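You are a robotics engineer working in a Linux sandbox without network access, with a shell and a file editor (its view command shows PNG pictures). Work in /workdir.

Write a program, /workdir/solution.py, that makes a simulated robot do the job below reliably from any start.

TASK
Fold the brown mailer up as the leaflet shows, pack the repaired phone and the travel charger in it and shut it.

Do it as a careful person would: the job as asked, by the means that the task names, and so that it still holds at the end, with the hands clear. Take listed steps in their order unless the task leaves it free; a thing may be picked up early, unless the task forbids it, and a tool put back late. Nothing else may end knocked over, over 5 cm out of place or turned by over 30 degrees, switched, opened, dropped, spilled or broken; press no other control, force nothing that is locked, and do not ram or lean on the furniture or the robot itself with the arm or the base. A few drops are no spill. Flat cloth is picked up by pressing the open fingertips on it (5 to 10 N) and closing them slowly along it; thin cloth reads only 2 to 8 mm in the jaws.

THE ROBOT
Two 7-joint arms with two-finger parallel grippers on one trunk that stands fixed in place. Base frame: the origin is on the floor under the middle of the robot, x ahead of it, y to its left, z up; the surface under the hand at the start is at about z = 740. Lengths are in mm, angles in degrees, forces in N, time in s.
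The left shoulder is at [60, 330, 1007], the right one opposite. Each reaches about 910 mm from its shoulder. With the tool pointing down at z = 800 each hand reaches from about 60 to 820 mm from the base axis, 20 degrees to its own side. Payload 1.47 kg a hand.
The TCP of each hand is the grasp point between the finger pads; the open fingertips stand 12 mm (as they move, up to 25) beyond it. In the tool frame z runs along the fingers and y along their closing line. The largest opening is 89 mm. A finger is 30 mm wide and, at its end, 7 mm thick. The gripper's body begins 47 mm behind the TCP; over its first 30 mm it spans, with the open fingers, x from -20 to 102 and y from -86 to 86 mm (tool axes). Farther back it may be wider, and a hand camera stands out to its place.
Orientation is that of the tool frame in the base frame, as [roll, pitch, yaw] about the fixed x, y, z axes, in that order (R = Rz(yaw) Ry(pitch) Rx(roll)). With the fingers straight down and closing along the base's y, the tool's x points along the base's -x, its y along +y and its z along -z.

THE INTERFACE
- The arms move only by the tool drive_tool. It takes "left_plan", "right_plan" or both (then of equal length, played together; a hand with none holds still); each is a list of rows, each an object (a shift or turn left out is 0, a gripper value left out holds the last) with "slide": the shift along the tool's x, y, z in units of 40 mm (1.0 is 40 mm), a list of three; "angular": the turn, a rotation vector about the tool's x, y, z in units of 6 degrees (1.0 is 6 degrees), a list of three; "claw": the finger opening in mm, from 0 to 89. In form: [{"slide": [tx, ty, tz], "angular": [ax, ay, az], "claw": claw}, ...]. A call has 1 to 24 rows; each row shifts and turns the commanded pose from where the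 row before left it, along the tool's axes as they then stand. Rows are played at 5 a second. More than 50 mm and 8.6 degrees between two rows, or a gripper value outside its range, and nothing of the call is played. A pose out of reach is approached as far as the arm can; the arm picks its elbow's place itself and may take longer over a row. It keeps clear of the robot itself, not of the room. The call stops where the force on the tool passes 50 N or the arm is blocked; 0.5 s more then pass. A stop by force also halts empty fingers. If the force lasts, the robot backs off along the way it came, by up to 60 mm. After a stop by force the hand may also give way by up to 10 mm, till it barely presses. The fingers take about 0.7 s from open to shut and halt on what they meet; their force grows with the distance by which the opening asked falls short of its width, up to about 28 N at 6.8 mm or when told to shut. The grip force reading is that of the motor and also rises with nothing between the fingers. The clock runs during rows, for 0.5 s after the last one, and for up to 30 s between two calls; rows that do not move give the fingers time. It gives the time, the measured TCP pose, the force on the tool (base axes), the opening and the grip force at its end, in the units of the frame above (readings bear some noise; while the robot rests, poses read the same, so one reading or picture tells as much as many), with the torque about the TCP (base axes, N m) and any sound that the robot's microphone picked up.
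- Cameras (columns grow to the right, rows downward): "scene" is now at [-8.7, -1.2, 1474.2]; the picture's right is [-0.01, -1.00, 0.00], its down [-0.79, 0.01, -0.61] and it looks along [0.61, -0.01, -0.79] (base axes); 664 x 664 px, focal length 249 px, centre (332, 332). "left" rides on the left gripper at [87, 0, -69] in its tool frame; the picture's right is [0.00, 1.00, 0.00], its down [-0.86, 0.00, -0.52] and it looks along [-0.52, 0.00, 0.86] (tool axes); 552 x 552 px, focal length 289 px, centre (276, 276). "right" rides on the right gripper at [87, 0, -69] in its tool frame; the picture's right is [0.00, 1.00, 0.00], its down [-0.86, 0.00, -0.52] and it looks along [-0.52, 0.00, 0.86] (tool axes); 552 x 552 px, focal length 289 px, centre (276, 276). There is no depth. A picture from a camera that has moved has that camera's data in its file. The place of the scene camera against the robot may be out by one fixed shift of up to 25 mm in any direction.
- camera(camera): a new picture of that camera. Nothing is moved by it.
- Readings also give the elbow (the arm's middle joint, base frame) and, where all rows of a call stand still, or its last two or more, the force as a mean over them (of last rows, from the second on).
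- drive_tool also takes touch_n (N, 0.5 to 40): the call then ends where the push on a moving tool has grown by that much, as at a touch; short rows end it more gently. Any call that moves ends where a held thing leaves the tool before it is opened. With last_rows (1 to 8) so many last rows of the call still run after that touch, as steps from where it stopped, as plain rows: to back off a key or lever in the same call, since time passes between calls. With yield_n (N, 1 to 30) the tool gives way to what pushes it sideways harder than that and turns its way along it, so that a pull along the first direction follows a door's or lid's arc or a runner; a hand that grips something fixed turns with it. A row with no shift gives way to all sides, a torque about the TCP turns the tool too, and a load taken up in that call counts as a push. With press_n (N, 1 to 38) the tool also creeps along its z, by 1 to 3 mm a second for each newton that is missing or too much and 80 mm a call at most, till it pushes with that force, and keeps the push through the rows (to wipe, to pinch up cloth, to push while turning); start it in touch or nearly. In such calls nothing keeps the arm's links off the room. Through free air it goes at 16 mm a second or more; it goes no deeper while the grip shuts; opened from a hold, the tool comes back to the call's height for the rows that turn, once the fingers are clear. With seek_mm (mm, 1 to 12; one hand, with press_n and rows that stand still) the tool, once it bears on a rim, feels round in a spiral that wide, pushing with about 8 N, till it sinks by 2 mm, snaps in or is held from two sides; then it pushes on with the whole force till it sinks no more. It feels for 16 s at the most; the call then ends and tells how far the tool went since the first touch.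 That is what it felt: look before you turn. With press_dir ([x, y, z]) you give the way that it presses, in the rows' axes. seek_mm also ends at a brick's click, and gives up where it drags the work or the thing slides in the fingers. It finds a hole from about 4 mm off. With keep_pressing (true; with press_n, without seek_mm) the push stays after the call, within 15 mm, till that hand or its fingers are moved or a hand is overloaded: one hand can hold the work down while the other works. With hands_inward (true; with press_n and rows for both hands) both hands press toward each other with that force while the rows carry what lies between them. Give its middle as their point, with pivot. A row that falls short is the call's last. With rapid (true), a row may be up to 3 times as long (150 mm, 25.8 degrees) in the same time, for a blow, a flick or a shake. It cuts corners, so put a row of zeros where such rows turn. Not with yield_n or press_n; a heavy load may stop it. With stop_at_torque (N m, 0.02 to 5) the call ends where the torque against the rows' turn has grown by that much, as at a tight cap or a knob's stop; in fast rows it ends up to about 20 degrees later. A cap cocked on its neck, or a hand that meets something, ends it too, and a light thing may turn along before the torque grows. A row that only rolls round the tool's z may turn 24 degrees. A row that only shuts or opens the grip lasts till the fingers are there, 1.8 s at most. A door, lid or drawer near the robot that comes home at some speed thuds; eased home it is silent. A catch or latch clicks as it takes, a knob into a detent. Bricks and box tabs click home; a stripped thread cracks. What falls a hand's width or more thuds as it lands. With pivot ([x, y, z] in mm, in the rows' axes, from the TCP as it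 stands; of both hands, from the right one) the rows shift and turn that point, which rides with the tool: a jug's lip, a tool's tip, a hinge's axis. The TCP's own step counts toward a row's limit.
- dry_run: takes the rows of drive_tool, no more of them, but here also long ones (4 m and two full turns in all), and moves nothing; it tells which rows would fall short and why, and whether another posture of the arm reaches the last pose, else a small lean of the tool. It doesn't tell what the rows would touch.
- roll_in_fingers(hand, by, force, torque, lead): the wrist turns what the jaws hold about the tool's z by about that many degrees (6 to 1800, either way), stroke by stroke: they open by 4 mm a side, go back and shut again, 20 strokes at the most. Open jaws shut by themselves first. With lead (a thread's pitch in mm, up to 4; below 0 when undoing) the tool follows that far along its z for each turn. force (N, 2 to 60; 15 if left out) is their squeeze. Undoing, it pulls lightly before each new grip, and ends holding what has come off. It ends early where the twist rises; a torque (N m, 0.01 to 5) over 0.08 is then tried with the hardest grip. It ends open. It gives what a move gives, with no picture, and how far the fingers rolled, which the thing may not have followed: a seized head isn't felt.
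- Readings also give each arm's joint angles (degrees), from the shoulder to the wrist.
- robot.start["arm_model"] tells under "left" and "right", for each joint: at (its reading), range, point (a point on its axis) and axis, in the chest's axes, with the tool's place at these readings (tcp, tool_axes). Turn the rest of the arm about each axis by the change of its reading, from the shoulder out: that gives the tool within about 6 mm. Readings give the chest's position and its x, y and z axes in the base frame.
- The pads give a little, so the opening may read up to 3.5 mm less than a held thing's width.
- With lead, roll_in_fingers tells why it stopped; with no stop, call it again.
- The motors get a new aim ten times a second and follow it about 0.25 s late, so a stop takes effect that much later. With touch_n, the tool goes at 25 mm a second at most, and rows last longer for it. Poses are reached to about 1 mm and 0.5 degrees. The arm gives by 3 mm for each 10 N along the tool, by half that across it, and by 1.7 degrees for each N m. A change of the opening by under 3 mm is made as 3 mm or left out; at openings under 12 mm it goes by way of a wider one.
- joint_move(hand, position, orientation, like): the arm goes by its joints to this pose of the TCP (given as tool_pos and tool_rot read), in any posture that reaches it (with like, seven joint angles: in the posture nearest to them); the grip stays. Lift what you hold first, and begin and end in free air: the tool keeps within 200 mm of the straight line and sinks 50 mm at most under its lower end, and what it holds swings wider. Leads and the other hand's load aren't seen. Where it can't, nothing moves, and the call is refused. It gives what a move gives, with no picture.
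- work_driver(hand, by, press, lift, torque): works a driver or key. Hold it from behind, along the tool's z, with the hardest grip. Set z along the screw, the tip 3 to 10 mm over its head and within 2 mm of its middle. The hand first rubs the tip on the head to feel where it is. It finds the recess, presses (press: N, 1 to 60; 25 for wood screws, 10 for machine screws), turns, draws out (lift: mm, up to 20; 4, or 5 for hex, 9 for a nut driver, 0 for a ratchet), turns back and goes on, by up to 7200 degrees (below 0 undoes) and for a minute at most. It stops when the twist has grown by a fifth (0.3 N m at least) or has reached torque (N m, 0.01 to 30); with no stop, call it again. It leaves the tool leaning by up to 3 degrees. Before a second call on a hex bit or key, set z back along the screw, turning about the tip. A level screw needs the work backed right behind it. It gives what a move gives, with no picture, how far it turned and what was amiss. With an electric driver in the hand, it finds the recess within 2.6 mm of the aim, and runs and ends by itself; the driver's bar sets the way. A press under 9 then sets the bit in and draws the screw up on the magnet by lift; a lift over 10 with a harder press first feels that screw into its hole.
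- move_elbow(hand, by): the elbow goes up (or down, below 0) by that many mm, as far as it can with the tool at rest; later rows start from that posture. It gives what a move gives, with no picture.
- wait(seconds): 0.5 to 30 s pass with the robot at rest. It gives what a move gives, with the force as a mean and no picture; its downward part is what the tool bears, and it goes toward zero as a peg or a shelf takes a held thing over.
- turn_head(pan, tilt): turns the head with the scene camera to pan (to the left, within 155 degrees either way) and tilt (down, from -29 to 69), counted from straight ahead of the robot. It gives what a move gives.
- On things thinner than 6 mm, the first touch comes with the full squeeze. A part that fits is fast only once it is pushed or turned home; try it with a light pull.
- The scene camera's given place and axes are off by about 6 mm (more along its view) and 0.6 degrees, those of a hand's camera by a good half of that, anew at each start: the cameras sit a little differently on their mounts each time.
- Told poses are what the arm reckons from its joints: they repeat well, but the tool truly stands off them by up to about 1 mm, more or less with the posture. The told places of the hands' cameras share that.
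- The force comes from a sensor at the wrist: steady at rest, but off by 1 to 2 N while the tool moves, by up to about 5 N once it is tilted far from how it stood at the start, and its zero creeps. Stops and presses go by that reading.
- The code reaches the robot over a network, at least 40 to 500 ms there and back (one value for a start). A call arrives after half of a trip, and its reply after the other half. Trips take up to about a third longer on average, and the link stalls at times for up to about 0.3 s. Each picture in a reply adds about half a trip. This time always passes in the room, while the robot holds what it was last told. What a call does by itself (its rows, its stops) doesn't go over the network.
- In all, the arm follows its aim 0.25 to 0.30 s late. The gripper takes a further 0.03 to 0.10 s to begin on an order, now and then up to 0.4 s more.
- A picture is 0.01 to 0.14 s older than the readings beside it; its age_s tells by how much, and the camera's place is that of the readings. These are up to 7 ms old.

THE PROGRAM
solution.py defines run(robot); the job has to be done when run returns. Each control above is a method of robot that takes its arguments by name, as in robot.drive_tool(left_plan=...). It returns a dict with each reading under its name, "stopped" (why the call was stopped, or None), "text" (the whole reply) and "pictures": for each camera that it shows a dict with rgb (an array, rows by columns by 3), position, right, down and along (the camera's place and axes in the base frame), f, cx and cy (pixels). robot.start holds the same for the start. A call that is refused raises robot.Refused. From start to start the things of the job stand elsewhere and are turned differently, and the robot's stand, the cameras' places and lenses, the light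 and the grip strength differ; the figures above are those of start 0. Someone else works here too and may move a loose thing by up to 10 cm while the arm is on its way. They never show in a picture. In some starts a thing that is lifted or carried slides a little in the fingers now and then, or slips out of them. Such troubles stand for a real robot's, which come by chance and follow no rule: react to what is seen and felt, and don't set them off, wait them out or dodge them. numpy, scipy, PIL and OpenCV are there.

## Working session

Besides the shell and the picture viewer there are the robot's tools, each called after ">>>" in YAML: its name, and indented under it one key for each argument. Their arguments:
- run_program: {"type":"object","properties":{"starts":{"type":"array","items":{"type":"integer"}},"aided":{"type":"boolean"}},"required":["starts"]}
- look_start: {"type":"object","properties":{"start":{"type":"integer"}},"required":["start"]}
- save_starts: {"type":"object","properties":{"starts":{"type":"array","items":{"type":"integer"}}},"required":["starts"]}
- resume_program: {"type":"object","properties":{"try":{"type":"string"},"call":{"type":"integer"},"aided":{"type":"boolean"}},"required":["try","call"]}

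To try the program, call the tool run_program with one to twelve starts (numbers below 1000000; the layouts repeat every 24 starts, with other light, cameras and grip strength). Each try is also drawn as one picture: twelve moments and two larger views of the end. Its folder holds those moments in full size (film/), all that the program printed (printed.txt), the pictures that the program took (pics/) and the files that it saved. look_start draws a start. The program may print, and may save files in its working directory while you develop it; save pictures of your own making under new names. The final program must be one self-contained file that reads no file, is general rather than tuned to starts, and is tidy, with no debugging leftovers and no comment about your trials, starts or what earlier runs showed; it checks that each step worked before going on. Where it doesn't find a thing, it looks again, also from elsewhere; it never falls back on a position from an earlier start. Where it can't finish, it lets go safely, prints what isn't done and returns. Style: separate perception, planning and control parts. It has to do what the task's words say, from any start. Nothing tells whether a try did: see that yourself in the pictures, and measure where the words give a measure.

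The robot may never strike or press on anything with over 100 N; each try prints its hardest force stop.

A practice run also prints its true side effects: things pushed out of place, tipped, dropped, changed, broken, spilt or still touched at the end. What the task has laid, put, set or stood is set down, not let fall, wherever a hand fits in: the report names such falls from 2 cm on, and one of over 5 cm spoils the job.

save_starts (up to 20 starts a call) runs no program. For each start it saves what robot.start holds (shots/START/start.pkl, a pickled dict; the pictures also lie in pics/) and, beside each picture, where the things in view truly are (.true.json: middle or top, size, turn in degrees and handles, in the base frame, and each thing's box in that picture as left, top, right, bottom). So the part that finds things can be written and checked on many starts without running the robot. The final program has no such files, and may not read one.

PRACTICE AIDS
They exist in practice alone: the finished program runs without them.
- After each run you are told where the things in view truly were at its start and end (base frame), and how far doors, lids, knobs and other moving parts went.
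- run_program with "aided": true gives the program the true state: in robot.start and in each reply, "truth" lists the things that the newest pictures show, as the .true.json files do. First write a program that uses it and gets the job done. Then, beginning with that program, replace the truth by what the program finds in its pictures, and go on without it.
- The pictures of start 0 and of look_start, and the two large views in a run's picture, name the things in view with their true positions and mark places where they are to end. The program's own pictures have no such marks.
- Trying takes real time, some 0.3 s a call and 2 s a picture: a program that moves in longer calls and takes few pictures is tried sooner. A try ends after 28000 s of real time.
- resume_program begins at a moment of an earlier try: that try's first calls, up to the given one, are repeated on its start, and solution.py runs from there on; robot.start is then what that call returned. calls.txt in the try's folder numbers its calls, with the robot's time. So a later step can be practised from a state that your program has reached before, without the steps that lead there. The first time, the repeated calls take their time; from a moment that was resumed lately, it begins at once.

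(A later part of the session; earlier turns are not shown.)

```bash
cd /workdir; cat dev/steps.py; cat dev/lib1.py | sed -n 1,165p
```

```text
from lib1 import *
L,Rt='left','right'
def pol(c,r,a,u):
    """point at radius r, angle a from direction u toward +z, about c"""
    t=np.radians(a); return V(*c)+r*np.cos(t)*V(*u)+r*np.sin(t)*V(0,0,1)
def az(u): return np.degrees(np.arctan2(u[1],u[0]))
def drag2(b,o2,yaw2,pl=(-195,0,0),pr=(195,0,0)):
    P={L:V(*pl),Rt:V(*pr)}; Rw=toolR(0)
    for h in P:
        b.claw(h,0); b.jgo(h,P[h]+V(0,0,80),b.B.T@Rw); b.go(h,P[h]+V(0,0,12),b.B.T@Rw); b.tare(h)
    b.path({h:b.conv(h,[(P[h]+V(0,0,-2),b.B.T@Rw)]) for h in P},step=5)
    o1,y1=b.o,az(b.B[:,0]); ps={h:[] for h in P}
    for t in np.linspace(0,1,8):
        b.o,b.B=o1+(V(*o2,740)-o1)*t,rot('z',y1+(yaw2-y1)*t)
        for h in P: ps[h]+=b.conv(h,[(P[h]+V(0,0,-2),b.B.T@Rw)])
    b.call('drive_tool',left_plan=[{}]*4,right_plan=[{}]*4,press_n=14); b.show('pressed')
    b.path(ps,step=8,press_n=14); b.show('dragged')
    b.path({h:[(b.pose(h)[0]+V(0,0,80),b.pose(h)[1],None)] for h in P}); b.show('up',''); b.cam('scene'); b.setframe()
    for h in P: b.sync(h,False)
def flift(b,h,edge,u,r,amax,cam,pre=12,w=50,lean=6,dwell=0):
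    """friction lift of the edge point (outward direction u) about a hinge r behind it"""
    u=V(*u); e=V(*edge); R=toolR(cam,az(u),lean); sd=1 if R[:,1]@u>0 else -1
    b.go(h,e+u*8+V(0,0,40),R,w,sd); b.go(h,e+u*8+V(0,0,10),R,None,sd); b.sync(h,False); b.tare(h)
    b.go(h,e+u*7+V(0,0,-5),R,None,sd,touch_n=2,step=2)
    b.shift(h,-u*9+V(0,0,-.5),step=5)
    b.push(h,-u*pre+V(0,0,-2),5,1.5); b.show('preload',h[0],sd)
    p=b.where(h,sd,True); r=r-pre*.55; c=p-u*r
    n=int(np.ceil(r*np.radians(amax)/7))
    b.seq(h,[(pol(c,r,a,u),R) for a in np.linspace(0,amax,n+1)[1:]]+[(pol(c,r,amax,u),R)]*dwell,sd); b.show('lifted',h[0],sd)
    b.seq(h,[(pol(c,r+22,amax,u),R),(pol(c,r+22,amax,u)+u*40,R)],sd); b.show('off',''); b.sync(h,False)
def invert(b):
    RL=toolR(90,90,20); b.claw(L,89)
    b.jgo(L,(0,92,100),RL); b.hold(L,(5,90,0),RL,89,(0,-7,-34)); b.setframe(); b.show('hold','l')
    b.jgo(Rt,(30,-135,80),toolR(0,-90,6))
    flift(b,Rt,(30,-117,0),(0,-1,0),173.5,62,0,pre=10,dwell=5)
    b.go(Rt,(60,-170,150),toolR(0,-90,6))
    b.lift(L,80); b.show('released','')
def front(b):
    RL=toolR(90,90,10)
    b.go(L,(-30,25,70),RL); b.hold(L,(-30,25,0),RL,89,(0,-7,-34),above=40); b.show('hold','l'); b.setframe()
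    flift(b,Rt,(40,-117,0),(0,-1,0),60.5,55,0,pre=12,dwell=5)

def front2(b):
    c=(55,-56.5,1.35); u=(0,-1,0); T=lambda l: toolR(0,-55,l)
    b.seq(Rt,[((55,-140,60),T(28),0),((55,-128,12),T(28))])
    b.seq(Rt,[(pol(c,45,a,u),T(28)) for a in range(14,125,10)],step=10); b.show('124')
    b.go(Rt,pol(c,45,132,u),T(28),step=3); b.show('132')
    b.go(Rt,pol(c,45,138,u),T(28),step=3); b.show('138')
    b.call('wait',seconds=12)
    b.seq(Rt,[(pol(c,45,a,u),T(28)) for a in range(130,49,-10)]+[((75,-110,120),T(28))],step=10); b.show('rest')
def back(b):
    b.lift(L,30); b.setframe()
    RL=toolR(90,90,0)
    b.hold(L,(-30,-5,0),RL,89,(0,0,-20)); b.show('hold','l'); b.setframe()
    back1(b)
def backpt(a):
    I=lambda *v: np.interp(a,(10,50,75,100,140),v)
    return pol((I(112,108,95,70,60),56.5,1.35),I(132,132,125,112,105),a,(0,1,0)), toolR(I(-60,-45,-35,-35,-35),I(30,45,55,55,55),I(45,45,42,35,20))
def back1(b):
    p,T=backpt(10)
    b.seq(Rt,[((190,0,150),toolR(-45,0,35)),(p+V(55,10,70),T),(p+V(45,10,0),T),(p,T)]); b.show('under')
    for a0 in (10,30,50,70):
        b.seq(Rt,[backpt(a) for a in range(a0,a0+21,5)],step=12); b.show(f'a{a0+20}','r')
    b.call('wait',seconds=3)
    b.seq(Rt,[backpt(a) for a in range(90,29,-10)]); b.show('back','')
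def back2(b):
    b.lift(L,90); b.setframe(); RL=toolR(180,180,20)
    b.go(L,(-150,-5,100),toolR(135,180,10))
    b.hold(L,(-195,0,0),RL,89,(0,0,-25),above=60); b.show('hold','l'); b.setframe()
    for a0 in (30,90,110):
        b.seq(Rt,[backpt(a) for a in range(a0,{30:91,90:111,110:131}[a0],5)],step=15); b.show(f'a{a0}+','r')
    b.go(Rt,*backpt(135),step=5); b.show('135','r')
    b.go(Rt,*backpt(139),step=5); b.show('139','r')
    b.call('wait',seconds=12); b.show('held','r')
    b.seq(Rt,[backpt(a) for a in range(130,59,-10)],step=20); b.shift(Rt,(100,0,50)); b.show('rest','')
def ear(b,h,sx,sy):
    """sx=+1 right, sy=+1 back"""
    c=V(sx*95,sy*58.5,24); r=40
    def pt(e,r=r):
        t=np.radians(e); return c+r*V(sx*np.cos(t),-sy*np.sin(t),0)
    def T(e):
        la=np.interp(e,(0,60,140),(0,0,-12 if sy>0 else 0))*sy; ln=np.interp(e,(0,90,140),(50,45,30)) if sy>0 else np.interp(e,(0,90,140),(25,20,10))
        a=la if sx>0 else 180-la
        return toolR(a-sx*90 if sy>0 else a+sx*90,a,ln)
    p=pt(-30)+V(0,sy*4,0)
    b.seq(h,[(p+V(sx*50,0,90),T(0),0),(p+V(sx*40,0,10),T(0)),(p,T(0))]); b.show('at ear',h[0])
    for e0,e1 in ((-20,40),(40,90),(90,120)):
        b.seq(h,[(pt(e),T(e)) for e in range(e0,e1+1,10)],step=10); b.show(f'e{e1}',h[0])
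    b.go(h,pt(132),T(132),step=4); b.show('e132',h[0])
    b.call('wait',seconds=12)
    b.seq(h,[(pt(e),T(e)) for e in range(120,49,-10)]+[(pt(50)+V(sx*50,0,10),T(50)),(pt(50)+V(sx*60,0,90),T(50))],step=15); b.show('rest','')
import numpy as np, time, json
from scipy.spatial.transform import Rotation as Rot
from kin import Arm
from lib0 import rot,D,V,tipz,toolR,aim,sph,mirror
np.set_printoptions(precision=1,suppress=True,linewidth=200)
H={'l':'left','r':'right'}
def ang_between(A,B): return np.degrees(np.linalg.norm(Rot.from_matrix(A.T@B).as_rotvec()))
class Bot:
    def __init__(s,robot,resume=False):
        s.robot=robot; s.r=robot.start; s.T={}; s.upd(robot.start); s.n=0
        if 'left_tool_pos' not in s.r or resume: s.call('wait',seconds=.5); s.cam('scene')
        s.w={h:s.r[h+'_grip_width'] for h in H.values()}
        s.zero={h:np.zeros(3) for h in H.values()}; s.cmd={}
        for h in H.values(): s.sync(h)
        import pickle; s.model=pickle.load(open('/workdir/shots/0/start.pkl','rb'))
        s.setframe()
    def setframe(s):
        m=s.T['brown mailer']; s.o,s.B=V(m['centre'][0],m['centre'][1],740), rot('z',m['yaw'])
    def upd(s,r):
        if 'left_tool_pos' in r: s.r=r
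        for t in r.get('truth',[]) or []: s.T[t['name'].replace('brown mailer ','')]=t
        s.last=r
        for l in r['text'].split('\n'):
            if any(k in l for k in('sound','click','thud','microphone')): print('   SOUND',l[:150])
        return r
    def pose(s,h): return np.array(s.r[h+'_tool_pos']), Rot.from_euler('xyz',s.r[h+'_tool_rot'],degrees=True).as_matrix()
    def Fw(s,h): return np.array(s.r[h+'_contact_force'])-s.zero[h]
    def F(s,h): return s.B.T@s.Fw(h)
    def tare(s,h): s.zero[h]=np.array(s.r[h+'_contact_force'])
    def call(s,name,**k):
        s.n+=1
        return s.upd(getattr(s.robot,name)(**k))
    def sync(s,h,load=True):
        p,R=s.pose(h); f=s.Fw(h); s.cmd[h]=(p-(f*.55 if load and np.linalg.norm(f)>2.5 else 0),R)
    def rows(s,p0,R0,p,R,n,w0=None,w=None):
        rv=Rot.from_matrix(R0.T@R).as_rotvec(); rows=[];Rc=R0
        for i in range(n):
            rows.append({'slide':[float(v) for v in Rc.T@(p-p0)/n/40],'angular':[float(v) for v in np.degrees(rv)/n/6]})
            if w is not None and w!=w0: rows[-1]['claw']=float(w)
            Rc=Rc@Rot.from_rotvec(rv/n).as_matrix()
        return rows
    def tcp(s,p,R,off=(0,0,0)):
        R=s.B@R; return s.o+s.B@np.array(p,float)-R@np.array(off,float),R
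    def path(s,paths,step=40,astep=8,**k):
        """paths: hand -> list of (p,R,claw) world TCP poses"""
        hs=list(paths); pts={h:[] for h in hs}; cur={h:s.cmd[h] for h in hs}
        for i in range(len(paths[hs[0]])):
            n=1
            for h in hs:
                p,R,c=paths[h][i]; p0,R0=cur[h]
                n=int(max(n,np.ceil(np.linalg.norm(p-p0)/step),np.ceil(ang_between(R0,R)/astep)))
            for h in hs:
                p,R,c=paths[h][i]; p0,R0=cur[h]; rv=Rot.from_matrix(R0.T@R).as_rotvec()
                pts[h]+=[(p0+(p-p0)*t,R0@Rot.from_rotvec(rv*t).as_matrix(),c) for t in np.arange(1,n+1)/n]; cur[h]=(p,R)
        i=0; N=len(pts[hs[0]]); retries=0
        while i<N:
            plans={}; m=min(24,N-i)
            for h in hs:
                c=s.cmd[h]; rows=[]
                for p,R,w in pts[h][i:i+m]:
                    d=p-c[0]; L=np.linalg.norm(d); p=c[0]+d*min(1,49/max(L,1e-9))
                    rv=Rot.from_matrix(c[1].T@R).as_rotvec(); rv*=min(1,np.radians(8.5)/max(np.linalg.norm(rv),1e-9)); R=c[1]@Rot.from_rotvec(rv).as_matrix()
                    rows+=s.rows(*c,p,R,1,s.w[h],w); c=(p,R)
                    if w is not None: s.w[h]=w
                plans[h]=rows; s.cmd[h]=c
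            r=s.call('drive_tool',**{h+'_plan':plans[h] for h in hs},**k)
            short=[l for l in r['text'].split('\n') if 'out of reach' in l]
            if short: print('  SHORT',short[0][:220],[s.r[h+'_joint angles'] for h in hs]); raise SystemExit
            st=r['stopped']
            if st and 'left the tool' in st and retries<20:
                print('  (left tool)',st[:40]); retries+=1
                for h in hs: s.sync(h,False)
                i+=max(0,int(st.split('row ')[1].split()[0])-1); continue
            if st or short:
                if st and 'as was asked' not in st: print('  STOP',hs,st[:150])
                for h in hs: s.sync(h,not(st and 'now the measured' in st))
                return False
            i+=m
        if 'press_n' in k:
            for h in hs: s.sync(h)
        return True
    def tipoff(s,w,side=0): return V(0,side*w/2,tipz(w))
    def go(s,h,p,R,w=None,side=0,**k): return s.seq(h,[(p,R,w)],side,**k)
    def seq(s,h,wps,side=0,**k): return s.path({h:s.conv(h,wps,side)},**k)
    def conv(s,h,wps,side=0):
        out=[]; w=s.w[h]
        for a in wps:
            c=a[2] if len(a)>2 else None
            if c is not None: w=c
            out.append((*s.tcp(a[0],a[1],s.tipoff(w,side)),c))
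        return out
    def shift(s,h,d,w=None,**k):
        p,R=s.cmd[h]; return s.path({h:[(p+s.B@V(*d),R,w)]},**k)
    def claw(s,h,w): return s.shift(h,(0,0,0),w)
    def where(s,h,side=0,cmd=False):
        p,R=s.cmd[h] if cmd else s.pose(h); return s.B.T@(p+R@s.tipoff(s.r[h+'_grip_width'],side)-s.o)
    def natural(s,h,p,R):
        arm=Arm(s.model,h); sg=-1 if h=='left' else 1
        sh=arm.pt[0]; w=p-R[:,2]*200; az=np.arctan2(*(w-sh)[1::-1]); best=None
        for q7 in (-2,0,2):
          for q5 in (0,-1,1):
            q,ok=arm.ik(p,R,np.array([sg*az,0.3,0,1.8,q5,1.0,q7]))
            if ok:
                c=abs(q[2])+0.3*abs(q[6])+0.3*abs(q[4])
                if best is None or c<best[0]: best=(c,q)
        return None if best is None else np.degrees(best[1])
    def jgo(s,h,p,R,side=0):
        p,R=s.tcp(p,R,s.tipoff(s.w[h],side)); q=s.natural(h,p,R)
        r=s.call('joint_move',hand=h,position=list(map(float,p)),orientation=list(map(float,Rot.from_matrix(R).as_euler('xyz',degrees=True))),like=[float(v) for v in q])
        s.cmd[h]=(p,R)
        if r['stopped']: print('  jgo',h,r['stopped']); s.sync(h)
        s.tare(h)
    def posture(s,h,poses,psis=(0,20,40,55,70)):
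        arm=Arm(s.model,h); out=1 if h=='left' else -1; best=None
        p,R=poses[0]; az=np.arctan2(*(p-R[:,2]*200-arm.pt[0])[1::-1])
        for psi in np.radians(psis):
            q=np.array([-out*az-1.3*np.sign(psi),.1+abs(psi),1.3*np.sign(psi),2.3,-psi,1.0,0]); Q=[]
            x,R0,P,A=arm.fk(q); q[6]=np.arctan2(R[:,0]@R0[:,1],R[:,0]@R0[:,0])*np.sign(A[6]@R0[:,2])
            for pose in poses:
                q,ok=arm.iks(*pose,q,psi); Q.append(q)
                if not ok: break
            if not ok: continue
            Q=np.array(Q); mid=(Q.max(0)+Q.min(0))/2; Q-=np.round((mid-(arm.lo+arm.hi)/2)/2/np.pi)*2*np.pi
            mar=np.minimum(Q-arm.lo,arm.hi-Q).min()
            c=4*max(0,.55-mar)+.4*abs(psi-.35)+2*max(0,.45-Q[:,5].min())
            if getattr(s,'dbg',0)>1: print('   psi',round(np.degrees(psi)),round(c,2),np.degrees(Q.min(0)).round(),np.degrees(Q.max(0)).round())
            if mar>0 and (best is None or c<best[0]): best=(c,Q)
        return None if best is None else np.degrees(best[1])
    def enter(s,h,wps,side=0,psis=(0,20,40,55,70)):
        """joint move to the first waypoint, in a posture that suits all of them"""
        poses=[a[:2] for a in s.conv(h,wps,side)]; A=s.posture(h,poses,psis); p,R=poses[0]
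        r=s.call('joint_move',hand=h,position=list(map(float,p)),orientation=list(map(float,Rot.from_matrix(R).as_euler('xyz',degrees=True))),like=[float(v) for v in A[0]])
        s.cmd[h]=(p,R); s.tare(h)
        if r['stopped']: print('  enter',h,r['stopped']); raise SystemExit
        if getattr(s,'dbg',0): print('  q',A[0].round(),A[len(A)//2].round(),A[-1].round())
    def out(s,h,x=230,z=130):
        p=s.where(h,cmd=True); R=s.B.T@s.cmd[h][1]; sx=1 if h=='right' else -1
        s.seq(h,[(V(p[0],p[1],max(p[2],z)),R),(V(sx*max(x,sx*p[0]),np.clip(p[1],-60,0),max(p[2],z)),R)])
    def cam(s,c): return s.call('camera',camera=c)['pictures'][c]
    def ang(s,n): return s.T[n]['now'] if n in s.T else None
    def show(s,tag='',hs='lr',side=0,only=None):
        m=s.T['brown mailer']; d=s.B.T@(V(*m['centre'])-s.o); dy=(m['yaw']-np.degrees(np.arctan2(s.B[1,0],s.B[0,0]))+180)%360-180
        ab=lambda n:''.join(w[0] for w in n.split()).upper()
        A=getattr(s,'shown',{}); now={ab(n):round(t['now']) for n,t in s.T.items() if 'now' in t}
        ch=' '.join(f'{k}={v}' for k,v in now.items() if A.get(k,0)!=v); s.shown=now
        print(f'[{s.n}] {tag}',*[f'{h}{s.where(H[h],side)} F{s.F(H[h])}' for h in hs],
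          (f'box{d[:2]} {dy:.0f}' if np.abs(d[:2]).max()>.9 or abs(dy)>.9 else ''),(f"tilt{m['tilt']}" if m['tilt'] else ''),ch)
    def push(s,h,F,n=3,tol=2):
        """make the tool push with F (box frame)"""
        for i in range(n):
            e=V(*F)+s.F(h)
            if np.abs(e).max()<tol: break
            s.shift(h,e*.5,step=6)
    def hold(s,h,p,R,w,F,above=30,keep=True):
        p=V(*p)
        s.seq(h,[(p+V(0,0,above),R,w),(p+V(0,0,12),R)]); s.sync(h,False); s.tare(h)
        s.go(h,p+V(0,0,-6),R,touch_n=2,step=4); s.push(h,F,4)
        if keep:
            s.call('drive_tool',**{h+'_plan':[{}]*2},press_n=-F[2],keep_pressing=True,press_dir=[float(v) for v in (s.B@R).T@V(0,0,-1)]); s.sync(h)
    def lift(s,h,dz=40):
        s.push(h,(0,0,-3),1); s.shift(h,(0,0,dz)); s.sync(h,False)
    def drag(s,h,o2,yaw2,at=(0,20,0),az=180,n=20):
        R=toolR(az); p=V(*at)
        s.jgo(h,p+V(0,0,120),R); s.hold(h,p,R,89,(0,0,-n),keep=False); p=s.where(h,cmd=True)
        s.o,s.B=V(*o2,740),rot('z',yaw2); s.go(h,p,R,step=15,astep=4); s.show('dragged',h[0]);s.lift(h,60); s.show('up',''); s.cam('scene'); s.setframe()
```

```bash
cd /workdir/runs/064_start12; sed -n '/=== measure/,$p' log.txt | cut -c1-230; grep -n -i "force\|stop" log.txt | cut -c1-260 | head; grep -n "66" calls.txt | head
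```

```text
=== measure the mailer (resume at 101)
102 t190 calibrate:174 drive r[ 380.9 -101.9  219.8] w89 F[-0.4  0.  -0.1] box=(0,0,0) 
103 t194 calibrate:174 joint r[110.4 -49.9 210. ] w89 F[-0.2 -0.1 -0.1] q[ -82   42  116  136  -29   59 -129]  
104 t194 view:28 camer  
105 t201 calibrate:174 joint r[ 40.2  19.6 199.8] w89 F[ 0.1 -0.4  0.1] q[-27  16  67 110 -17  64 135]  
106 t201 view:28 camer  
107 t203 calibrate:174 joint r[ 60.3 109.7 200. ] w89 F[-0.1  0.3 -0.2] q[-17  24  48  99 -10  61  61]  
108 t203 view:28 camer  
109 t206 calibrate:176 drive r[259.9  20.1 199.5] w89 F[0.  0.1 0.2]  
110 t208 calibrate:174 drive l[399.8 -88.8 219.8] w89 F[0.1 0.2 0.4]  
111 t212 calibrate:174 joint l[110.  -50.1 209.8] w89 F[-0.3  0.1 -0.3] q[ -96   27  128  137  -11   52 -140]  
112 t212 view:28 camer  
113 t219 calibrate:174 joint l[ 39.7  19.7 199.8] w89 F[0.7 0.1 0.5] q[-26  20  69 108 -21  65 142]  
114 t219 view:28 camer  
115 t221 calibrate:174 joint l[ 60.2 110.2 199.7] w89 F[-0.6  0.1 -0.2] q[-15  24  48  99 -10  60  65]  
116 t221 view:28 camer  
117 t225 calibrate:176 drive l[260.   20.7 200.2] w89 F[0.1 0.1 0. ]  
   SEEN 32 calibrate [456.  -8. -89.]  (0.0s)
=== loosen the back wall (resume at 117)
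118 t226 hold_down:43 joint l[259.5  -9.7 160. ] w89 F[-0.   0.9  0.3] q[-47  19  61 113  -9  84  21]  
119 t229 hold_down:43 drive l[11.  89.8 11.6] w89 F[-0.1  0.2 -0.3]  
120 t230 hold_down:43 drive l[10.7 90.1  9.5] w89 F[0.7 0.  0.7]  touch
121 t232 hold_down:43 drive l[ 9.8 90.   8.3] w89 F[ 7.  -6.3 27.1]  
122 t233 hold_down:43 drive l[11.4 89.7  8.2] w90 F[ 0.4  4.9 27.1]  
123 t234 hold_down:43 drive l[11.4 89.6  7.9] w90 F[ 0.8  4.6 31.5]  
124 t234 hold_down:43 drive l[11.4 89.5  7.9] w90 F[ 0.9  5.4 32.8]  
125 t236 hold_down:43 drive l[11.4 89.6  7.8] w90 F[ 1.8  4.5 34.9]  
126 t240 look:34 joint r[260.3 -10.3 160. ] w89 F[ 0.1 -0.1  0.3] q[ -90   66  106  135  -51   73 -137] [lF[ 2  4 35]]  
127 t241 look:35 drive r[119.5 -40.9 189.3] w89 F[-0.3 -0.2  0. ] [lF[ 1  5 35]]  
128 t241 view:28 camer [lF[ 1  5 35]]  
129 t244 look:37 drive r[259.1  -9.8 190.1] w89 F[0.  0.  0.3] [lF[ 2  4 35]]  
   SEEN 33 follow_mailer [456.  -8. -89.]  (0.0s)
130 t245 lift_front_edge:185 drive r[256.5  -9.3 180.2] w50 F[-0.1  0.2 -0.1] [lF[ 2  4 35]]  
131 t251 lift_front_edge:185 joint r[259.4  14.6 162.5] w50 F[ 0.1 -0.  -0.2] q[  6 -11   3 137   0  48  98] [lF[ 2  4 35]]  
132 t254 lift_front_edge:186 drive r[ 30.2 -97.1  13.2] w50 F[-0.2  0.1  0.2] [lF[ 2  4 35]]  
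133 t256 lift_front_edge:186 drive r[ 30.2 -98.3   3.2] w50 F[0.3 0.1 0.6] [lF[ 2  4 35]]  touch
134 t257 lift_front_edge:187 drive r[ 29.6 -91.4   3.1] w51 F[ 1.5 -4.3  4.2] [lF[ 2  4 35]]  
135 t258 lift_front_edge:188 drive r[ 29.6 -91.2   3.1] w51 F[-1.7 -5.9 -0.3] [lF[ 2  4 35]]  
136 t259 lift_front_edge:188 drive r[ 29.6 -90.9   3. ] w52 F[ 1.2 -9.1  3.8] [lF[ 2  4 34]]  
137 t260 lift_front_edge:188 drive r[ 29.6 -90.9   3. ] w52 F[-1.  -9.6  2.1] [lF[ 2  4 34]]  
138 t265 lift_front_edge:192 drive r[ 30.1 -20.  142.4] w52 F[ 1.6 -8.4  8.1] [lF[ 2  5 34]] F=9 B=50 LO=3 RO=2 box=(0,21,0) tilt=50 
139 t266 lift_front_edge:192 drive r[ 30.1 -14.  146.5] w52 F[ 2.9 -7.7  7.5] [lF[ 2  5 34]] F=10 B=52 box=(0,22,0) tilt=52 
140 t268 lift_front_edge:193 wait [lF[ 2  5 34]]  
141 t270 lift_front_edge:195 drive r[ 31.1 -63.8 161.4] w50 F[ 0.2 -0.  -0.1] [lF[ 2  4 35]] F=0 B=17 LO=2 box=(0,2,0) tilt=17 
142 t273 free_hands:53 drive r[259.2 -51.3 161.7] w50 F[-0.2  0.   0. ] [lF[ 2  4 34]]  
143 t274 free_hands:53 drive l[14.1 85.7  8.5] w90 F[-2.1  4.4  8.3] box=(-1,-1,0) 
144 t275 free_hands:53 drive l[13.8 85.4  8.8] w90 F[-0.5  1.6  4.4] box=(-2,-1,0) 
145 t276 free_hands:53 drive l[14. 85.  9.] w89 F[-0.4  1.   3.5] RO=1 
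146 t277 free_hands:53 drive l[15.5 83.8 13.2] w89 F[ 0.3  0.3 -0.3] LO=1 
147 t281 free_hands:53 drive l[260.2  19.7 150.5] w89 F[0.1 0.2 0.1]  
148 t282 look:34 drive r[250.1 -62.1 171.4] w89 F[ 0.   0.2 -0.3]  
149 t287 look:34 joint r[259.5  -9.7 160. ] w89 F[-0.2  0.2 -0.3] q[ -90   66  106  135  -51   73 -137]  
150 t290 look:35 drive r[121.3 -40.2 189.9] w89 F[ 0.2 -0.4  0.1]  
151 t290 view:28 camer  
152 t292 look:37 drive r[261.3 -10.5 189.7] w89 F[ 0.1 -0.3  0.1]  
   SEEN 34 follow_mailer [455.  -6. -89.] B=17 (0.0s)
=== raise the back wall (resume at 152)
153 t296 hold_down:43 joint l[260.1  -9.9 160.2] w89 F[ 0.9 -2.3  1. ] q[-102   45  119  148  -56   55 -125] box=(0,0,0) 
154 t298 hold_down:43 drive l[ 19.9 -23.   11.6] w89 F[-0.5  0.4 -0.6] B=18 box=(1,-3,0) tilt=3 
155 t300 hold_down:43 drive l[ 20.1 -23.1   6.4] w89 F[ 0.3 -0.2  0.8] tilt=0 touch
156 t301 hold_down:43 drive l[ 18.9 -22.8   6.2] w89 F[ 4.6 -4.3 19.7]  
157 t302 hold_down:43 drive l[ 19.1 -22.8   6.2] w89 F[ 1.  -0.8 18.4]  
158 t303 hold_down:43 drive l[ 19.1 -22.8   6.2] w89 F[ 2.1 -1.4 20.6]  
159 t305 look:34 joint r[259.4 -10.3 160. ] w89 F[ 0.1 -0.2  0.1] q[ -94   54  105  136  -42   64 -143] [lF[ 2 -1 20]]  
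160 t306 look:35 drive r[120.4 -39.9 190.5] w89 F[-0.1  0.2 -0.4] [lF[ 1 -1 20]]  
161 t306 view:28 camer [lF[ 1 -1 20]]  
162 t308 look:37 drive r[261.2 -10.4 190.4] w89 F[ 0.1 -0.  -0.1] [lF[ 3 -2 21]]  
   SEEN 35 follow_mailer [452.  -7. -89.] B=18 (0.0s)
163 t310 raise_back:220 drive r[256.2  -6.8 178.2] w0 F[0.1 0.1 0.2] [lF[ 2 -1 20]] box=(0,0,0) 
164 t312 raise_back:220 joint r[260.6 -10.1 160.3] w0 F[0.1 0.2 0.3] q[ -93   41   79  128   17   66 -136] [lF[ 1 -1 19]]  
165 t315 raise_back:221 drive r[ 62.1 247.1  13.4] w0 F[ 1.6 -0.5  4.1] [lF[ 1 -1 20]]  
166 t320 raise_back:222 drive r[ 61.6   7.9 184.6] w0 F[0.  0.5 0.5] [lF[ 2 -1 21]] B=102 L=9 T=2 
167 t324 raise_back:223 wait [lF[ 2 -1 20]]  
168 t326 raise_back:224 drive r[ 61.1 202.6 124.1] w0 F[-0.6 -0.2  0. ] [lF[ 2 -1 21]] B=51 L=1 T=1 
169 t329 raise_back:225 drive r[259.7  20.  167.6] w0 F[-0.3 -0.2 -0.3] [lF[ 2  0 20]]  
170 t330 hold_down:42 drive l[ 24.  -21.7   6.7] w89 F[-0.1 -0.1  3. ] LO=0 RO=0 box=(-2,-1,0) 
171 t331 hold_down:42 drive l[ 25.2 -23.    7.3] w89 F[ 0.2 -0.3  0.3]  
172 t332 hold_down:42 drive l[ 25.4 -22.8  12.9] w89 F[ 0.3 -0.3  0.3]  
173 t335 hold_down:42 drive l[259.7 -42.2 150.2] w89 F[ 0.2 -0.3  0.3]  
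174 t340 hold_down:43 joint l[259.8 -10.  160.1] w89 F[-0.8  0.5 -0.9] q[  0 -12   0 142  26  53  76]  
175 t342 hold_down:43 drive l[195.4   0.4  11.1] w89 F[0.3 0.1 0.3]  
176 t343 hold_down:43 drive l[196.   -0.    7.6] w89 F[-0.1 -0.1  0. ]  touch
177 t345 hold_down:43 drive l[195.6   0.9   7. ] w90 F[ 0.7 -8.  27.9]  
178 t346 hold_down:43 drive l[195.5   0.4   7. ] w89 F[-1.4 -1.8 21.3]  
179 t346 hold_down:43 drive l[195.6   0.2   7. ] w90 F[ 0.3 -2.6 25.4]  
180 t347 hold_down:43 drive l[195.6  -0.    7. ] w90 F[ 0.2 -0.8 24.6]  
181 t348 hold_down:43 drive l[195.6  -0.    7. ] w90 F[ 0.2 -0.8 24.7]  
182 t350 look:34 drive r[263.2  16.  175.1] w89 F[-0.2 -0.3 -0.3] [lF[ 0 -1 25]]  
183 t352 look:34 joint r[259.9  -9.8 159.7] w89 F[-0.1 -0.1 -0.3] q[ -90   66  106  136  -51   72 -136] [lF[ 0 -1 24]]  
184 t354 look:35 drive r[129.5 -11.  270.3] w89 F[ 0.2 -0.   0.2] [lF[-1 -1 24]]  
185 t354 view:28 camer [lF[-1 -1 24]]  
186 t356 look:37 drive r[259.6 -10.8 270. ] w89 F[-0.  -0.5 -0.2] [lF[ 1 -1 25]]  
   SEEN 36 follow_mailer [451.  -5. -89.] B=51 (0.0s)
187 t357 raise_back:229 drive r[259.2  -9.5 258. ] w0 F[0. 0. 0.] [lF[ 0 -1 24]] box=(0,0,0) 
188 t360 raise_back:229 joint r[260.8 -10.  159.8] w0 F[ 0.2 -0.1 -0.2] q[ -84   20   68  128   34   73 -137] [lF[ 1 -1 24]]  
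189 t363 raise_back:230 drive r[ 60.8 211.5 110.4] w0 F[-0.3 -0.1  0.2] [lF[ 0 -1 25]]  
190 t369 raise_back:231 drive r[ 62.4 -95.7 115.5] w0 F[0.1 1.1 1.2] [lF[ 0 -1 25]] L=15 LBE=-2 
191 t381 raise_back:232 wait [lF[ 0 -1 24]] L=13 LBE=-5 
192 t384 raise_back:233 drive r[ 61.9 145.3 168.3] w0 F[-0.1  0.1  0. ] [lF[ 0 -1 24]] B=80 L=1 LBE=-1 RBE=-1 
193 t386 raise_back:234 drive r[191.2 145.6 170.4] w0 F[-0.5 -0.2  0.1] [lF[ 1 -1 24]]  
194 t388 look:33 drive r[260.2  20.1 169.4] w0 F[-0.1 -0.1  0.3] [lF[ 0 -1 24]]  
195 t389 look:34 drive r[265.3  16.1 177.2] w89 F[-0.6  0.1  0.4] [lF[ 0 -1 24]]  
196 t392 look:34 joint r[260.5  -9.9 159.9] w89 F[-0.2 -0.2  0.3] q[ -95   53  106  137  -42   64 -143] [lF[ 1 -2 24]]  
197 t394 look:35 drive r[129.2  -9.8 270.8] w89 F[-0.3 -0.1  0. ] [lF[ 0 -1 24]]  
198 t394 view:28 camer [lF[ 0 -1 24]]  
199 t396 look:37 drive r[260.2 -10.1 269.6] w89 F[ 0.   0.1 -0.4] [lF[ 1 -2 25]]  
   SEEN 37 follow_mailer [451.  -5. -89.] B=80 (0.0s)
=== loosen the front wall (resume at 199)
200 t397 hold_down:42 drive l[193.8  -5.2   7.8] w89 F[-0.   1.2  2.2] box=(-0,-3,0) 
201 t398 hold_down:42 drive l[193.9  -5.5   7.8] w89 F[-0.1 -0.1  0.9]  
202 t399 hold_down:42 drive l[194.   -6.1  13.5] w89 F[-0.2 -0.1 -0.4]  
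203 t401 hold_down:42 drive l[260.1  -8.7 149.9] w89 F[-0.2  0.2 -0.4]  
204 t406 hold_down:43 joint l[259.7 -10.1 159.9] w89 F[0.8 0.  0. ] q[ -91   41  110  137  -42   67 -134]  
205 t409 hold_down:43 drive l[50.2 11.6 12.3] w89 F[-0.1  0.2  0.3]  
206 t411 hold_down:43 drive l[51.  12.5  2.8] w89 F[0.2 0.4 0.6]  touch
207 t412 hold_down:43 drive l[49.6 12.4  2.1] w90 F[ 8.3 -3.3 32.9]  
208 t413 hold_down:43 drive l[50.5 12.5  2.4] w90 F[ 2.1  5.7 30.1]  
209 t414 hold_down:43 drive l[51.2 12.2  2.1] w90 F[ 2.4  5.9 33.8]  
210 t415 hold_down:43 drive l[51.2 12.2  2.1] w90 F[ 0.2  6.7 32.7]  
211 t416 hold_down:43 drive l[51.3 12.2  2.1] w90 F[ 0.9  6.1 35. ]  
212 t417 look:34 joint r[260.1  -9.6 159.5] w89 F[0.2 0.2 0.3] q[ -94   54  106  137  -42   64 -143] [lF[ 1  6 35]]  
213 t419 look:35 drive r[120.8 -39.5 190.1] w89 F[-0.1 -0.1 -0.4] [lF[ 1  6 35]]  
214 t419 view:28 camer [lF[ 1  6 35]]  
215 t422 look:37 drive r[259.  -10.3 190.3] w89 F[-0.3 -0.3 -0.3] [lF[ 1  6 35]]  
   SEEN 38 follow_mailer [448.  -5. -89.] B=80 (0.0s)
216 t423 lift_front_edge:185 drive r[256.3  -7.  180.5] w50 F[-0.2 -0.2 -0.4] [lF[ 1  6 35]] box=(0,0,0) 
217 t429 lift_front_edge:185 joint r[259.2  15.2 162.2] w50 F[-0.1 -0.1 -0.3] q[  8 -12   1 139  -1  48  99] [lF[ 2  6 35]]  
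218 t432 lift_front_edge:186 drive r[ 45.9 -99.5  13.4] w50 F[-0.1 -0.2  0.2] [lF[ 2  6 35]]  
219 t434 lift_front_edge:186 drive r[ 45.1 -99.5   3. ] w50 F[ 0.3 -0.5  1.1] [lF[ 1  6 35]]  touch
220 t435 lift_front_edge:187 drive r[ 45.1 -98.1   2.4] w52 F[ -0.1 -12.2   5.8] [lF[ 1  6 34]]  
221 t436 lift_front_edge:188 drive r[ 45.1 -98.2   2.5] w52 F[ -0.9 -11.4   2.4] [lF[ 1  6 35]]  
222 t440 lift_front_edge:192 drive r[ 45.5 -39.1  58.3] w50 F[ 0.2  0.2 -0.3] [lF[ 2  5 35]]  
223 t441 lift_front_edge:193 wait [lF[ 2  6 35]]  
224 t443 lift_front_edge:195 drive r[ 44.4 -79.4 131.8] w50 F[ 0.2  0.1 -0.1] [lF[ 2  5 36]]  
225 t446 look:33 drive r[260.9 -51.  210.8] w50 F[0. 0. 0.] [lF[ 1  6 34]]  
226 t448 look:34 drive r[254.3 -54.4 221.8] w89 F[0.2 0.1 0. ] [lF[ 0  7 33]]  
227 t453 look:34 joint r[259.2  -9.6 159.5] w89 F[-0.3  0.  -0.2] q[ -95   54  106  138  -41   64 -143] [lF[ 1  6 33]]  
228 t456 look:35 drive r[121.2 -39.4 189.3] w89 F[ 0.2 -0.2  0.3] [lF[ 1  6 33]]  
229 t456 view:28 camer [lF[ 1  6 33]]  
230 t458 look:37 drive r[259.5 -10.4 190.6] w89 F[ 0.3 -0.2  0.2] [lF[ 0  6 33]]  
   SEEN 39 follow_mailer [448.  -5. -89.] B=80 (0.0s)
=== loosen the front wall (resume at 230)
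69:48 t85 bring_to_station:166 drive l[ 18.7 201.1   2.8] w0 F[0.5 0.3 1. ] r[ 18.2 -89.1   3.1] w0 F[ 0.3 -0.3 -0.2] box=(1,-0,-1) stopped in row 9 (left hand): the force on the tool passed its limit at 66 N (the readings are from after the stop); the command
37:37 66.0 s drive_tool
66:66 120.4 s joint_move
88:88 166.2 s joint_move
89:89 166.4 s camera
139:139 266.3 s drive_tool
166:166 320.2 s drive_tool
```

```bash
cd /workdir/runs/064_start12; sed -n '52,125p' log.txt | cut -c1-330
```

```text
35 t59 bring_to_station:166 drive l[640.5  78.9  12.4] w0 F[-0.1 -0.2  0.3]  
36 t61 bring_to_station:166 drive l[640.4  79.1   2.7] w0 F[ 0.  -0.2  0.3]  touch
37 t66 bring_to_station:166 drive l[123.2  58.2   2.4] w0 F[-5.9 -1.5 14.9] box=(-113,49,-3) 
38 t68 bring_to_station:166 drive l[128.6  61.4 152.7] w0 F[-0.4  0.1 -0.4] box=(-115,50,-3) 
39 t70 survey:63 joint l[390.7 -90.4 208. ] w0 F[ 0.5  0.2 -0.3] q[-125   58  131  143  -40   84   27]  
40 t70 view:28 camer  
   SEEN 14 find_mailer [498.  66.  26.]  (0.0s)
   SEEN 15 find_thing phone [ 659. -260.   -5.] (0.0s)
   SEEN 16 find_thing charger [ 560. -259.  -22.] (0.0s)
=== bring the mailer to the hands (resume at 40)
41 t72 bring_to_station:166 drive r[ 360.2 -390.   207.5] w0 F[-0.1 -0.1  0.4] box=(0,0,0) 
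42 t75 bring_to_station:166 joint r[555.9  -2.1 102.5] w0 F[-0.2 -0.1  0.2] q[ -4  39  48  92 -32  63  53]  
43 t76 bring_to_station:166 drive r[554.3  -2.4  13.1] w0 F[-0.1  0.2  0.5]  
44 t78 bring_to_station:166 drive r[555.5  -3.3   2.9] w0 F[-0.3  0.   0.5] box=(1,0,0) touch
45 t80 bring_to_station:166 joint l[386.3 237.  102.2] w0 F[-0.3 -0.3  0.1] q[-102   33  118  150  -37   54   45]  
46 t81 bring_to_station:166 drive l[386.9 236.   13.5] w0 F[ 0.1 -0.4  0.3]  
47 t82 bring_to_station:166 drive l[386.8 236.2   2.4] w0 F[-0.2  0.4  0.5]  touch
48 t85 bring_to_station:166 drive l[ 18.7 201.1   2.8] w0 F[0.5 0.3 1. ] r[ 18.2 -89.1   3.1] w0 F[ 0.3 -0.3 -0.2] box=(1,-0,-1) stopped in row 9 (left hand): the force on the tool passed its limit at 66 N (the readings are from after the stop); the commanded
49 t86 bring_to_station:166 drive r[ 18.  -88.8 163.6] w0 F[-0.1 -0.4 -0.3] box=(2,-1,-1) 
50 t88 bring_to_station:166 drive l[ 17.8 201.7 162.2] w0 F[-0.1  0.3 -0.5]  
51 t91 survey:63 joint r[389.8 -90.1 207.8] w0 F[ 0.2  0.1 -0.4] q[-125   58  130  143  -40   84   27]  
52 t92 survey:63 joint l[390.3 -90.3 207.3] w0 F[ 0.5 -0.2 -0.5] q[-125   57  130  143  -40   84   27]  
53 t92 view:28 camer  
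   SEEN 17 find_mailer [500.  66.  25.]  (0.0s)
   SEEN 18 find_thing phone [ 659. -260.   -5.] (0.0s)
   SEEN 19 find_thing charger [ 560. -259.  -22.] (0.0s)
=== bring the mailer to the hands (resume at 53)
54 t96 bring_to_station:166 joint r[556.2  -2.8 102.3] w0 F[-0.1  0.2 -0.1] q[ -4  40  48  92 -32  63  53] box=(0,0,0) 
55 t97 bring_to_station:166 drive r[557.6  -4.5  13.1] w0 F[ 0.1 -0.1  0.3]  
56 t99 bring_to_station:166 drive r[557.7  -4.3   2.9] w0 F[ 0.2 -0.3  0.6]  touch
57 t100 bring_to_station:166 joint l[391.2 238.8 102.6] w0 F[ 0.1 -0.4  0.4] q[-100   33  116  148  -37   54   44]  
58 t102 bring_to_station:166 drive l[392.1 238.4  12.8] w0 F[0.3 0.6 0.1]  
59 t103 bring_to_station:166 drive l[392.3 237.9   2.6] w0 F[-0.8 -0.3  0.7]  touch
60 t108 bring_to_station:166 drive l[-152.3   93.5    2.3] w0 F[ 2.4  6.  12.9] r[-127.    13.6    2.6] w0 F[ 2.9 -7.4 16.2] box=(-39,28,-42) 
61 t110 bring_to_station:166 drive r[-131.8   15.8  154.2] w0 F[ 0.1 -0.5  0.1] box=(-38,28,-42) 
62 t112 bring_to_station:166 drive l[-150.3   92.4  157.2] w0 F[ 0.4 -0.3 -0.2] box=(-39,28,-42) 
63 t115 survey:63 joint r[389.9 -90.4 208.1] w0 F[0.1 0.1 0. ] q[-125   57  130  143  -40   84   27]  
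64 t117 survey:63 joint l[389.7 -90.2 208. ] w0 F[-0.2 -0.2 -0.1] q[-125   57  130  143  -40   84   27]  
65 t117 view:28 camer  
   SEEN 20 find_mailer [453.  75. -17.]  (0.0s)
   SEEN 21 find_thing phone [ 659. -260.   -5.] (0.0s)
   SEEN 22 find_thing charger [ 560. -259.  -22.] (0.0s)
=== bring the mailer to the hands (resume at 65)
66 t120 bring_to_station:166 joint r[435.1 -10.5 102.9] w0 F[ 0.1 -0.1  0.1] q[-23  29  69 118 -32  56  64] box=(0,0,0) 
67 t122 bring_to_station:166 drive r[436.1  -9.8  12.7] w0 F[-0.1  0.  -0.1]  
68 t123 bring_to_station:166 drive r[436.1 -10.6   2.8] w0 F[ 0.1 -0.2  0.6] box=(1,0,0) touch
69 t125 bring_to_station:166 joint l[500.4 274.7 102.9] w0 F[ 0.  -0.2 -0.4] q[-74  27  85 129 -34  54  32]  
70 t126 bring_to_station:166 drive l[501.3 275.9  12.3] w0 F[0.2 0.2 0.5]  
71 t128 bring_to_station:166 drive l[500.5 274.9   2.5] w0 F[-0.2  0.  -0.1]  touch
72 t133 bring_to_station:166 drive l[-102.7  173.5    2.3] w0 F[ 5.4  2.9 11. ] r[-56.4 -69.6   2.8] w0 F[ 5.5 -3.7 13.3] box=(-6,0,-23) 
73 t135 bring_to_station:166 drive r[-61.1 -70.3 155.7] w0 F[ 0.   0.6 -0.1] box=(-5,0,-23) 
74 t136 bring_to_station:166 drive l[-101.8  172.   156.6] w0 F[ 0.3  0.2 -0.3]  
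75 t139 survey:63 joint r[390.4 -89.8 207.6] w0 F[-0.1  0.1  0.1] q[-125   57  130  143  -40   84   27]  
76 t142 survey:63 joint l[390.  -90.7 207.5] w0 F[-0.1 -0.2 -0.4] q[-125   57  131  143  -40   84   28]  
77 t142 view:28 camer  
   SEEN 23 find_mailer [448.  77. -40.]  (0.0s)
   SEEN 24 find_thing phone [ 659. -260.   -5.] (0.0s)
   SEEN 25 find_thing charger [ 560. -259.  -22.] (0.0s)
=== bring the mailer to the hands (resume at 77)
78 t145 bring_to_station:166 joint r[611.8 -29.1 102.7] w0 F[-0.3  0.2  0. ] q[ -2  45  44  82 -32  66  46] box=(0,0,0) 
79 t147 bring_to_station:166 drive r[611.9 -29.6  13.4] w0 F[0.6 0.1 0.2]  
80 t148 bring_to_station:166 drive r[612.  -29.7   3. ] w0 F[-0.2 -0.1  0.2]  touch
81 t150 bring_to_station:166 joint l[339.  147.5 102.5] w0 F[ 0.3 -0.2  0. ] q[-86  34 120 150 -36  54  61]  
82 t151 bring_to_station:166 drive l[340.4 147.4  12.8] w0 F[-0.3  0.2  0. ]  
83 t153 bring_to_station:166 drive l[340.5 147.    2.5] w0 F[-0.2  0.1  1. ]  touch
84 t158 bring_to_station:166 drive l[110.5 129.8   2.4] w0 F[ 2.8 -3.9 12. ] r[  71.4 -135.7    2.5] w0 F[ 7.1  1.9 14.4] box=(-37,5,-46) 
85 t160 bring_to_station:166 drive r[  67.5 -140.3  155. ] w0 F[-0.3 -0.5 -0.4]  
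86 t162 bring_to_station:166 drive l[111.5 130.6 158.9] w0 F[0.2 0.4 0. ]  
87 t165 survey:63 joint r[390.2 -89.4 208. ] w0 F[-0.1 -0.1 -0.1] q[-125   58  130  143  -40   84   27]  
88 t166 survey:63 joint l[389.9 -90.5 207.8] w0 F[0.3 0.  0. ] q[-126   56  131  143  -39   84   26]  
89 t166 view:28 camer  
   SEEN 26 find_mailer [423. 105. -86.]  (0.0s)
   SEEN 27 find_thing phone [ 659. -260.   -5.] (0.0s)
   SEEN 28 find_thing charger [ 560. -259.  -22.] (0.0s)
```

```bash
cd /workdir/runs; grep -l "preload" */printed.txt | head -30; for f in $(grep -l "preload" */printed.txt | tail -8); do echo "== $f"; grep -A3 "preload" $f | cut -c1-200; done; sed -n 1,119p ../dev/steps3.py | grep -n "flift" ; grep -n flift ../dev/steps*.py
```

```text
027_start9/printed.txt
032_start9/printed.txt
033_start9/printed.txt
034_start9/printed.txt
035_start9/printed.txt
038_start9/printed.txt
057_start21/printed.txt
057_start33/printed.txt
057_start57/printed.txt
== 032_start9/printed.txt
[40] preload r[  29.3 -116.8    0.4] F[-0.9 -9.6  1.8]   
[42] lifted r[ 29.6 -24.7 154.1] F[ 1.5 -5.7  7.3] box[-0.5 28. ] 0 tilt59 LOW=2 FW=7 BW=59 ROW=2
[43] off box[0.1 3. ] 0 tilt20 FW=1 BW=20
[46] released box[-3.1 -5.9] 0 tilt20 LOW=1 ROW=1
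--
[61] preload r[  40.1 -116.4    0.7] F[ -0.7 -11.6   3.1]   
[62] lifted r[ 41.4 -93.6  46.5] F[  4.1 -10.2   5.7] box[1. 1.] 1  LOW=1 FW=49 ROW=1
[63] off box[1. 1.] 1  FW=22
[65] 124 l[-30.6  35.8   3. ] F[-3.3  7.8 32.2] r[ 55.1 -34.1  38.8] F[ 0.5 -3.9  1.8] box[3.1 5.9] 4  FW=116 BW=22 ROW=0
== 033_start9/printed.txt
[39] preload r[  30.2 -117.     0.5] F[ 0.  -8.7  2.8]   
[41] lifted r[ 30.4 -25.3 153.5] F[ 3.5 -6.8  8.9] box[ 0.5 27. ] 0 tilt59 LOW=2 FW=8 BW=59 ROW=2
[42] off box[0.1 3. ] 0 tilt20 FW=1 BW=20
[45] released box[-3.1 -4.9] 0 tilt20 LOW=1 ROW=1
--
[97] preload r[  39.6 -103.1    5.8] F[-14.1  26.7 -12.3] box[-0.8 42.4] 4 tilt62 LOW=1 FW=-96 BW=62 LLW=1 ROW=1
[98] lifted r[ 38.2 -50.9  60.9] F[-17.4  23.4 -10.7] box[-2.4 73.5] 4 tilt94 FW=-87 BW=94
[99] off box[-0.4 47.4] 5 tilt68 FW=-49 BW=67
  SHORT right hand out of reach, approached as far as the arm can: row 6 (row 6: the arm would meet the robot's body; short by 17.0 mm and 0.0 degrees)
== 034_start9/printed.txt
[48] preload r[  45.9 -116.4    0.2] F[  1.2 -11.8   2.8]   FW=0
[49] lifted r[ 45.3 -60.   54.7] F[-0.7 -3.1  2. ] box[0. 1.] 0  FW=86
[50] off box[0. 1.] 0  FW=44
  SHORT right hand out of reach, approached as far as the arm can: row 4 (row 4: the arm would meet the robot's body; short by 10.0 mm and 4.0 degrees) [[11.9, -24.9, 45.4, 173.6, -27.1, -2.4, 171.5]]
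== 035_start9/printed.txt
[25] preload r[  46.  -116.     0.7] F[ -1.5 -10.6   1.4] box[0. 1.] 0  FW=0
[26] lifted r[ 45.1 -58.3  56.5] F[-0.4 -0.2  0. ] box[0. 1.] 0  
[27] off box[0. 1.] 0  
[30] under r[  66.4 -115.1    4.3] F[-0.6 -0.8  0.9] box[-1.  0.] 0  
== 038_start9/printed.txt
[79] preload l[-232.6   -2.3    0.4] F[-9.  -0.4  2.5] box[-2.8 -7.7] 5  BW=81 L=5 RLW=7 LLW=6
[80] begun l[-231.5   -2.6   11.9] F[-6.5  0.6  0.6] box[-2.8 -7.7] 5  LWT=4 LIW=4
[81] lifted l[-167.    -3.6  107.8] F[-0.1 -0.3  0.1] box[-2.8 -7.7] 5  LOW=1 LWT=-1
[83] off box[-2.8 -7.7] 5  LIW=0
== 057_start21/printed.txt
[28] preload r[  29.4 -117.     0.3] F[-0.6 -9.5  2.7]   
  SHORT right hand out of reach, approached as far as the arm can: row 2 (row 2: the arm would meet the other arm; short by 3.0 mm and 0.0 degrees) [[38.5, 11.1, 7.4, 112.9, -6.8, 52.8, 140.6]]
== 057_start33/printed.txt
[40] preload r[  29.2 -116.8    0.4] F[-0.5 -9.9  2.4]   
[42] lifted r[ 29.3 -23.9 153.9] F[ 2.5 -5.5  7.1] box[ 0.5 27. ] 0 tilt59 LOW=2 FW=8 ROW=2 BW=59
[43] off box[0.1 3. ] 0 tilt20 FW=1 BW=20
[46] released box[-1.1 -3. ] 0 tilt21 LOW=1 ROW=1
== 057_start57/printed.txt
[40] preload r[  29.9 -116.6    0.7] F[  0.  -10.2   2.9]   
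[42] lifted r[ 29.9 -23.6 154.4] F[ 2.  -6.4  9.5] box[-0.5 27. ] 0 tilt59 LOW=2 FW=9 BW=59 ROW=2
[43] off box[0.1 3. ] 0 tilt20 FW=1 BW=20
[46] released box[-2.1 -3. ] 0 tilt20 LOW=1 ROW=1
../dev/steps.py:20:def flift(b,h,edge,u,r,amax,cam,pre=12,w=50,lean=6,dwell=0):
../dev/steps.py:35:    flift(b,Rt,(30,-117,0),(0,-1,0),173.5,62,0,pre=10,dwell=5)
../dev/steps.py:41:    flift(b,Rt,(40,-117,0),(0,-1,0),60.5,55,0,pre=12,dwell=5)
../dev/steps2.py:33:    flift(b,Rt,(45,-117,0),(0,-1,0),60.5,88,0,pre=12,dwell=5)
../dev/steps2.py:60:def flift2(b,h,edge,u,r,amax,cam,pre=12,w=50,lean=6):
../dev/steps2.py:88:    flift2(b,h,(sx*226.3,-3,0),(sx,0,0),128,60,-90,pre=8)
```

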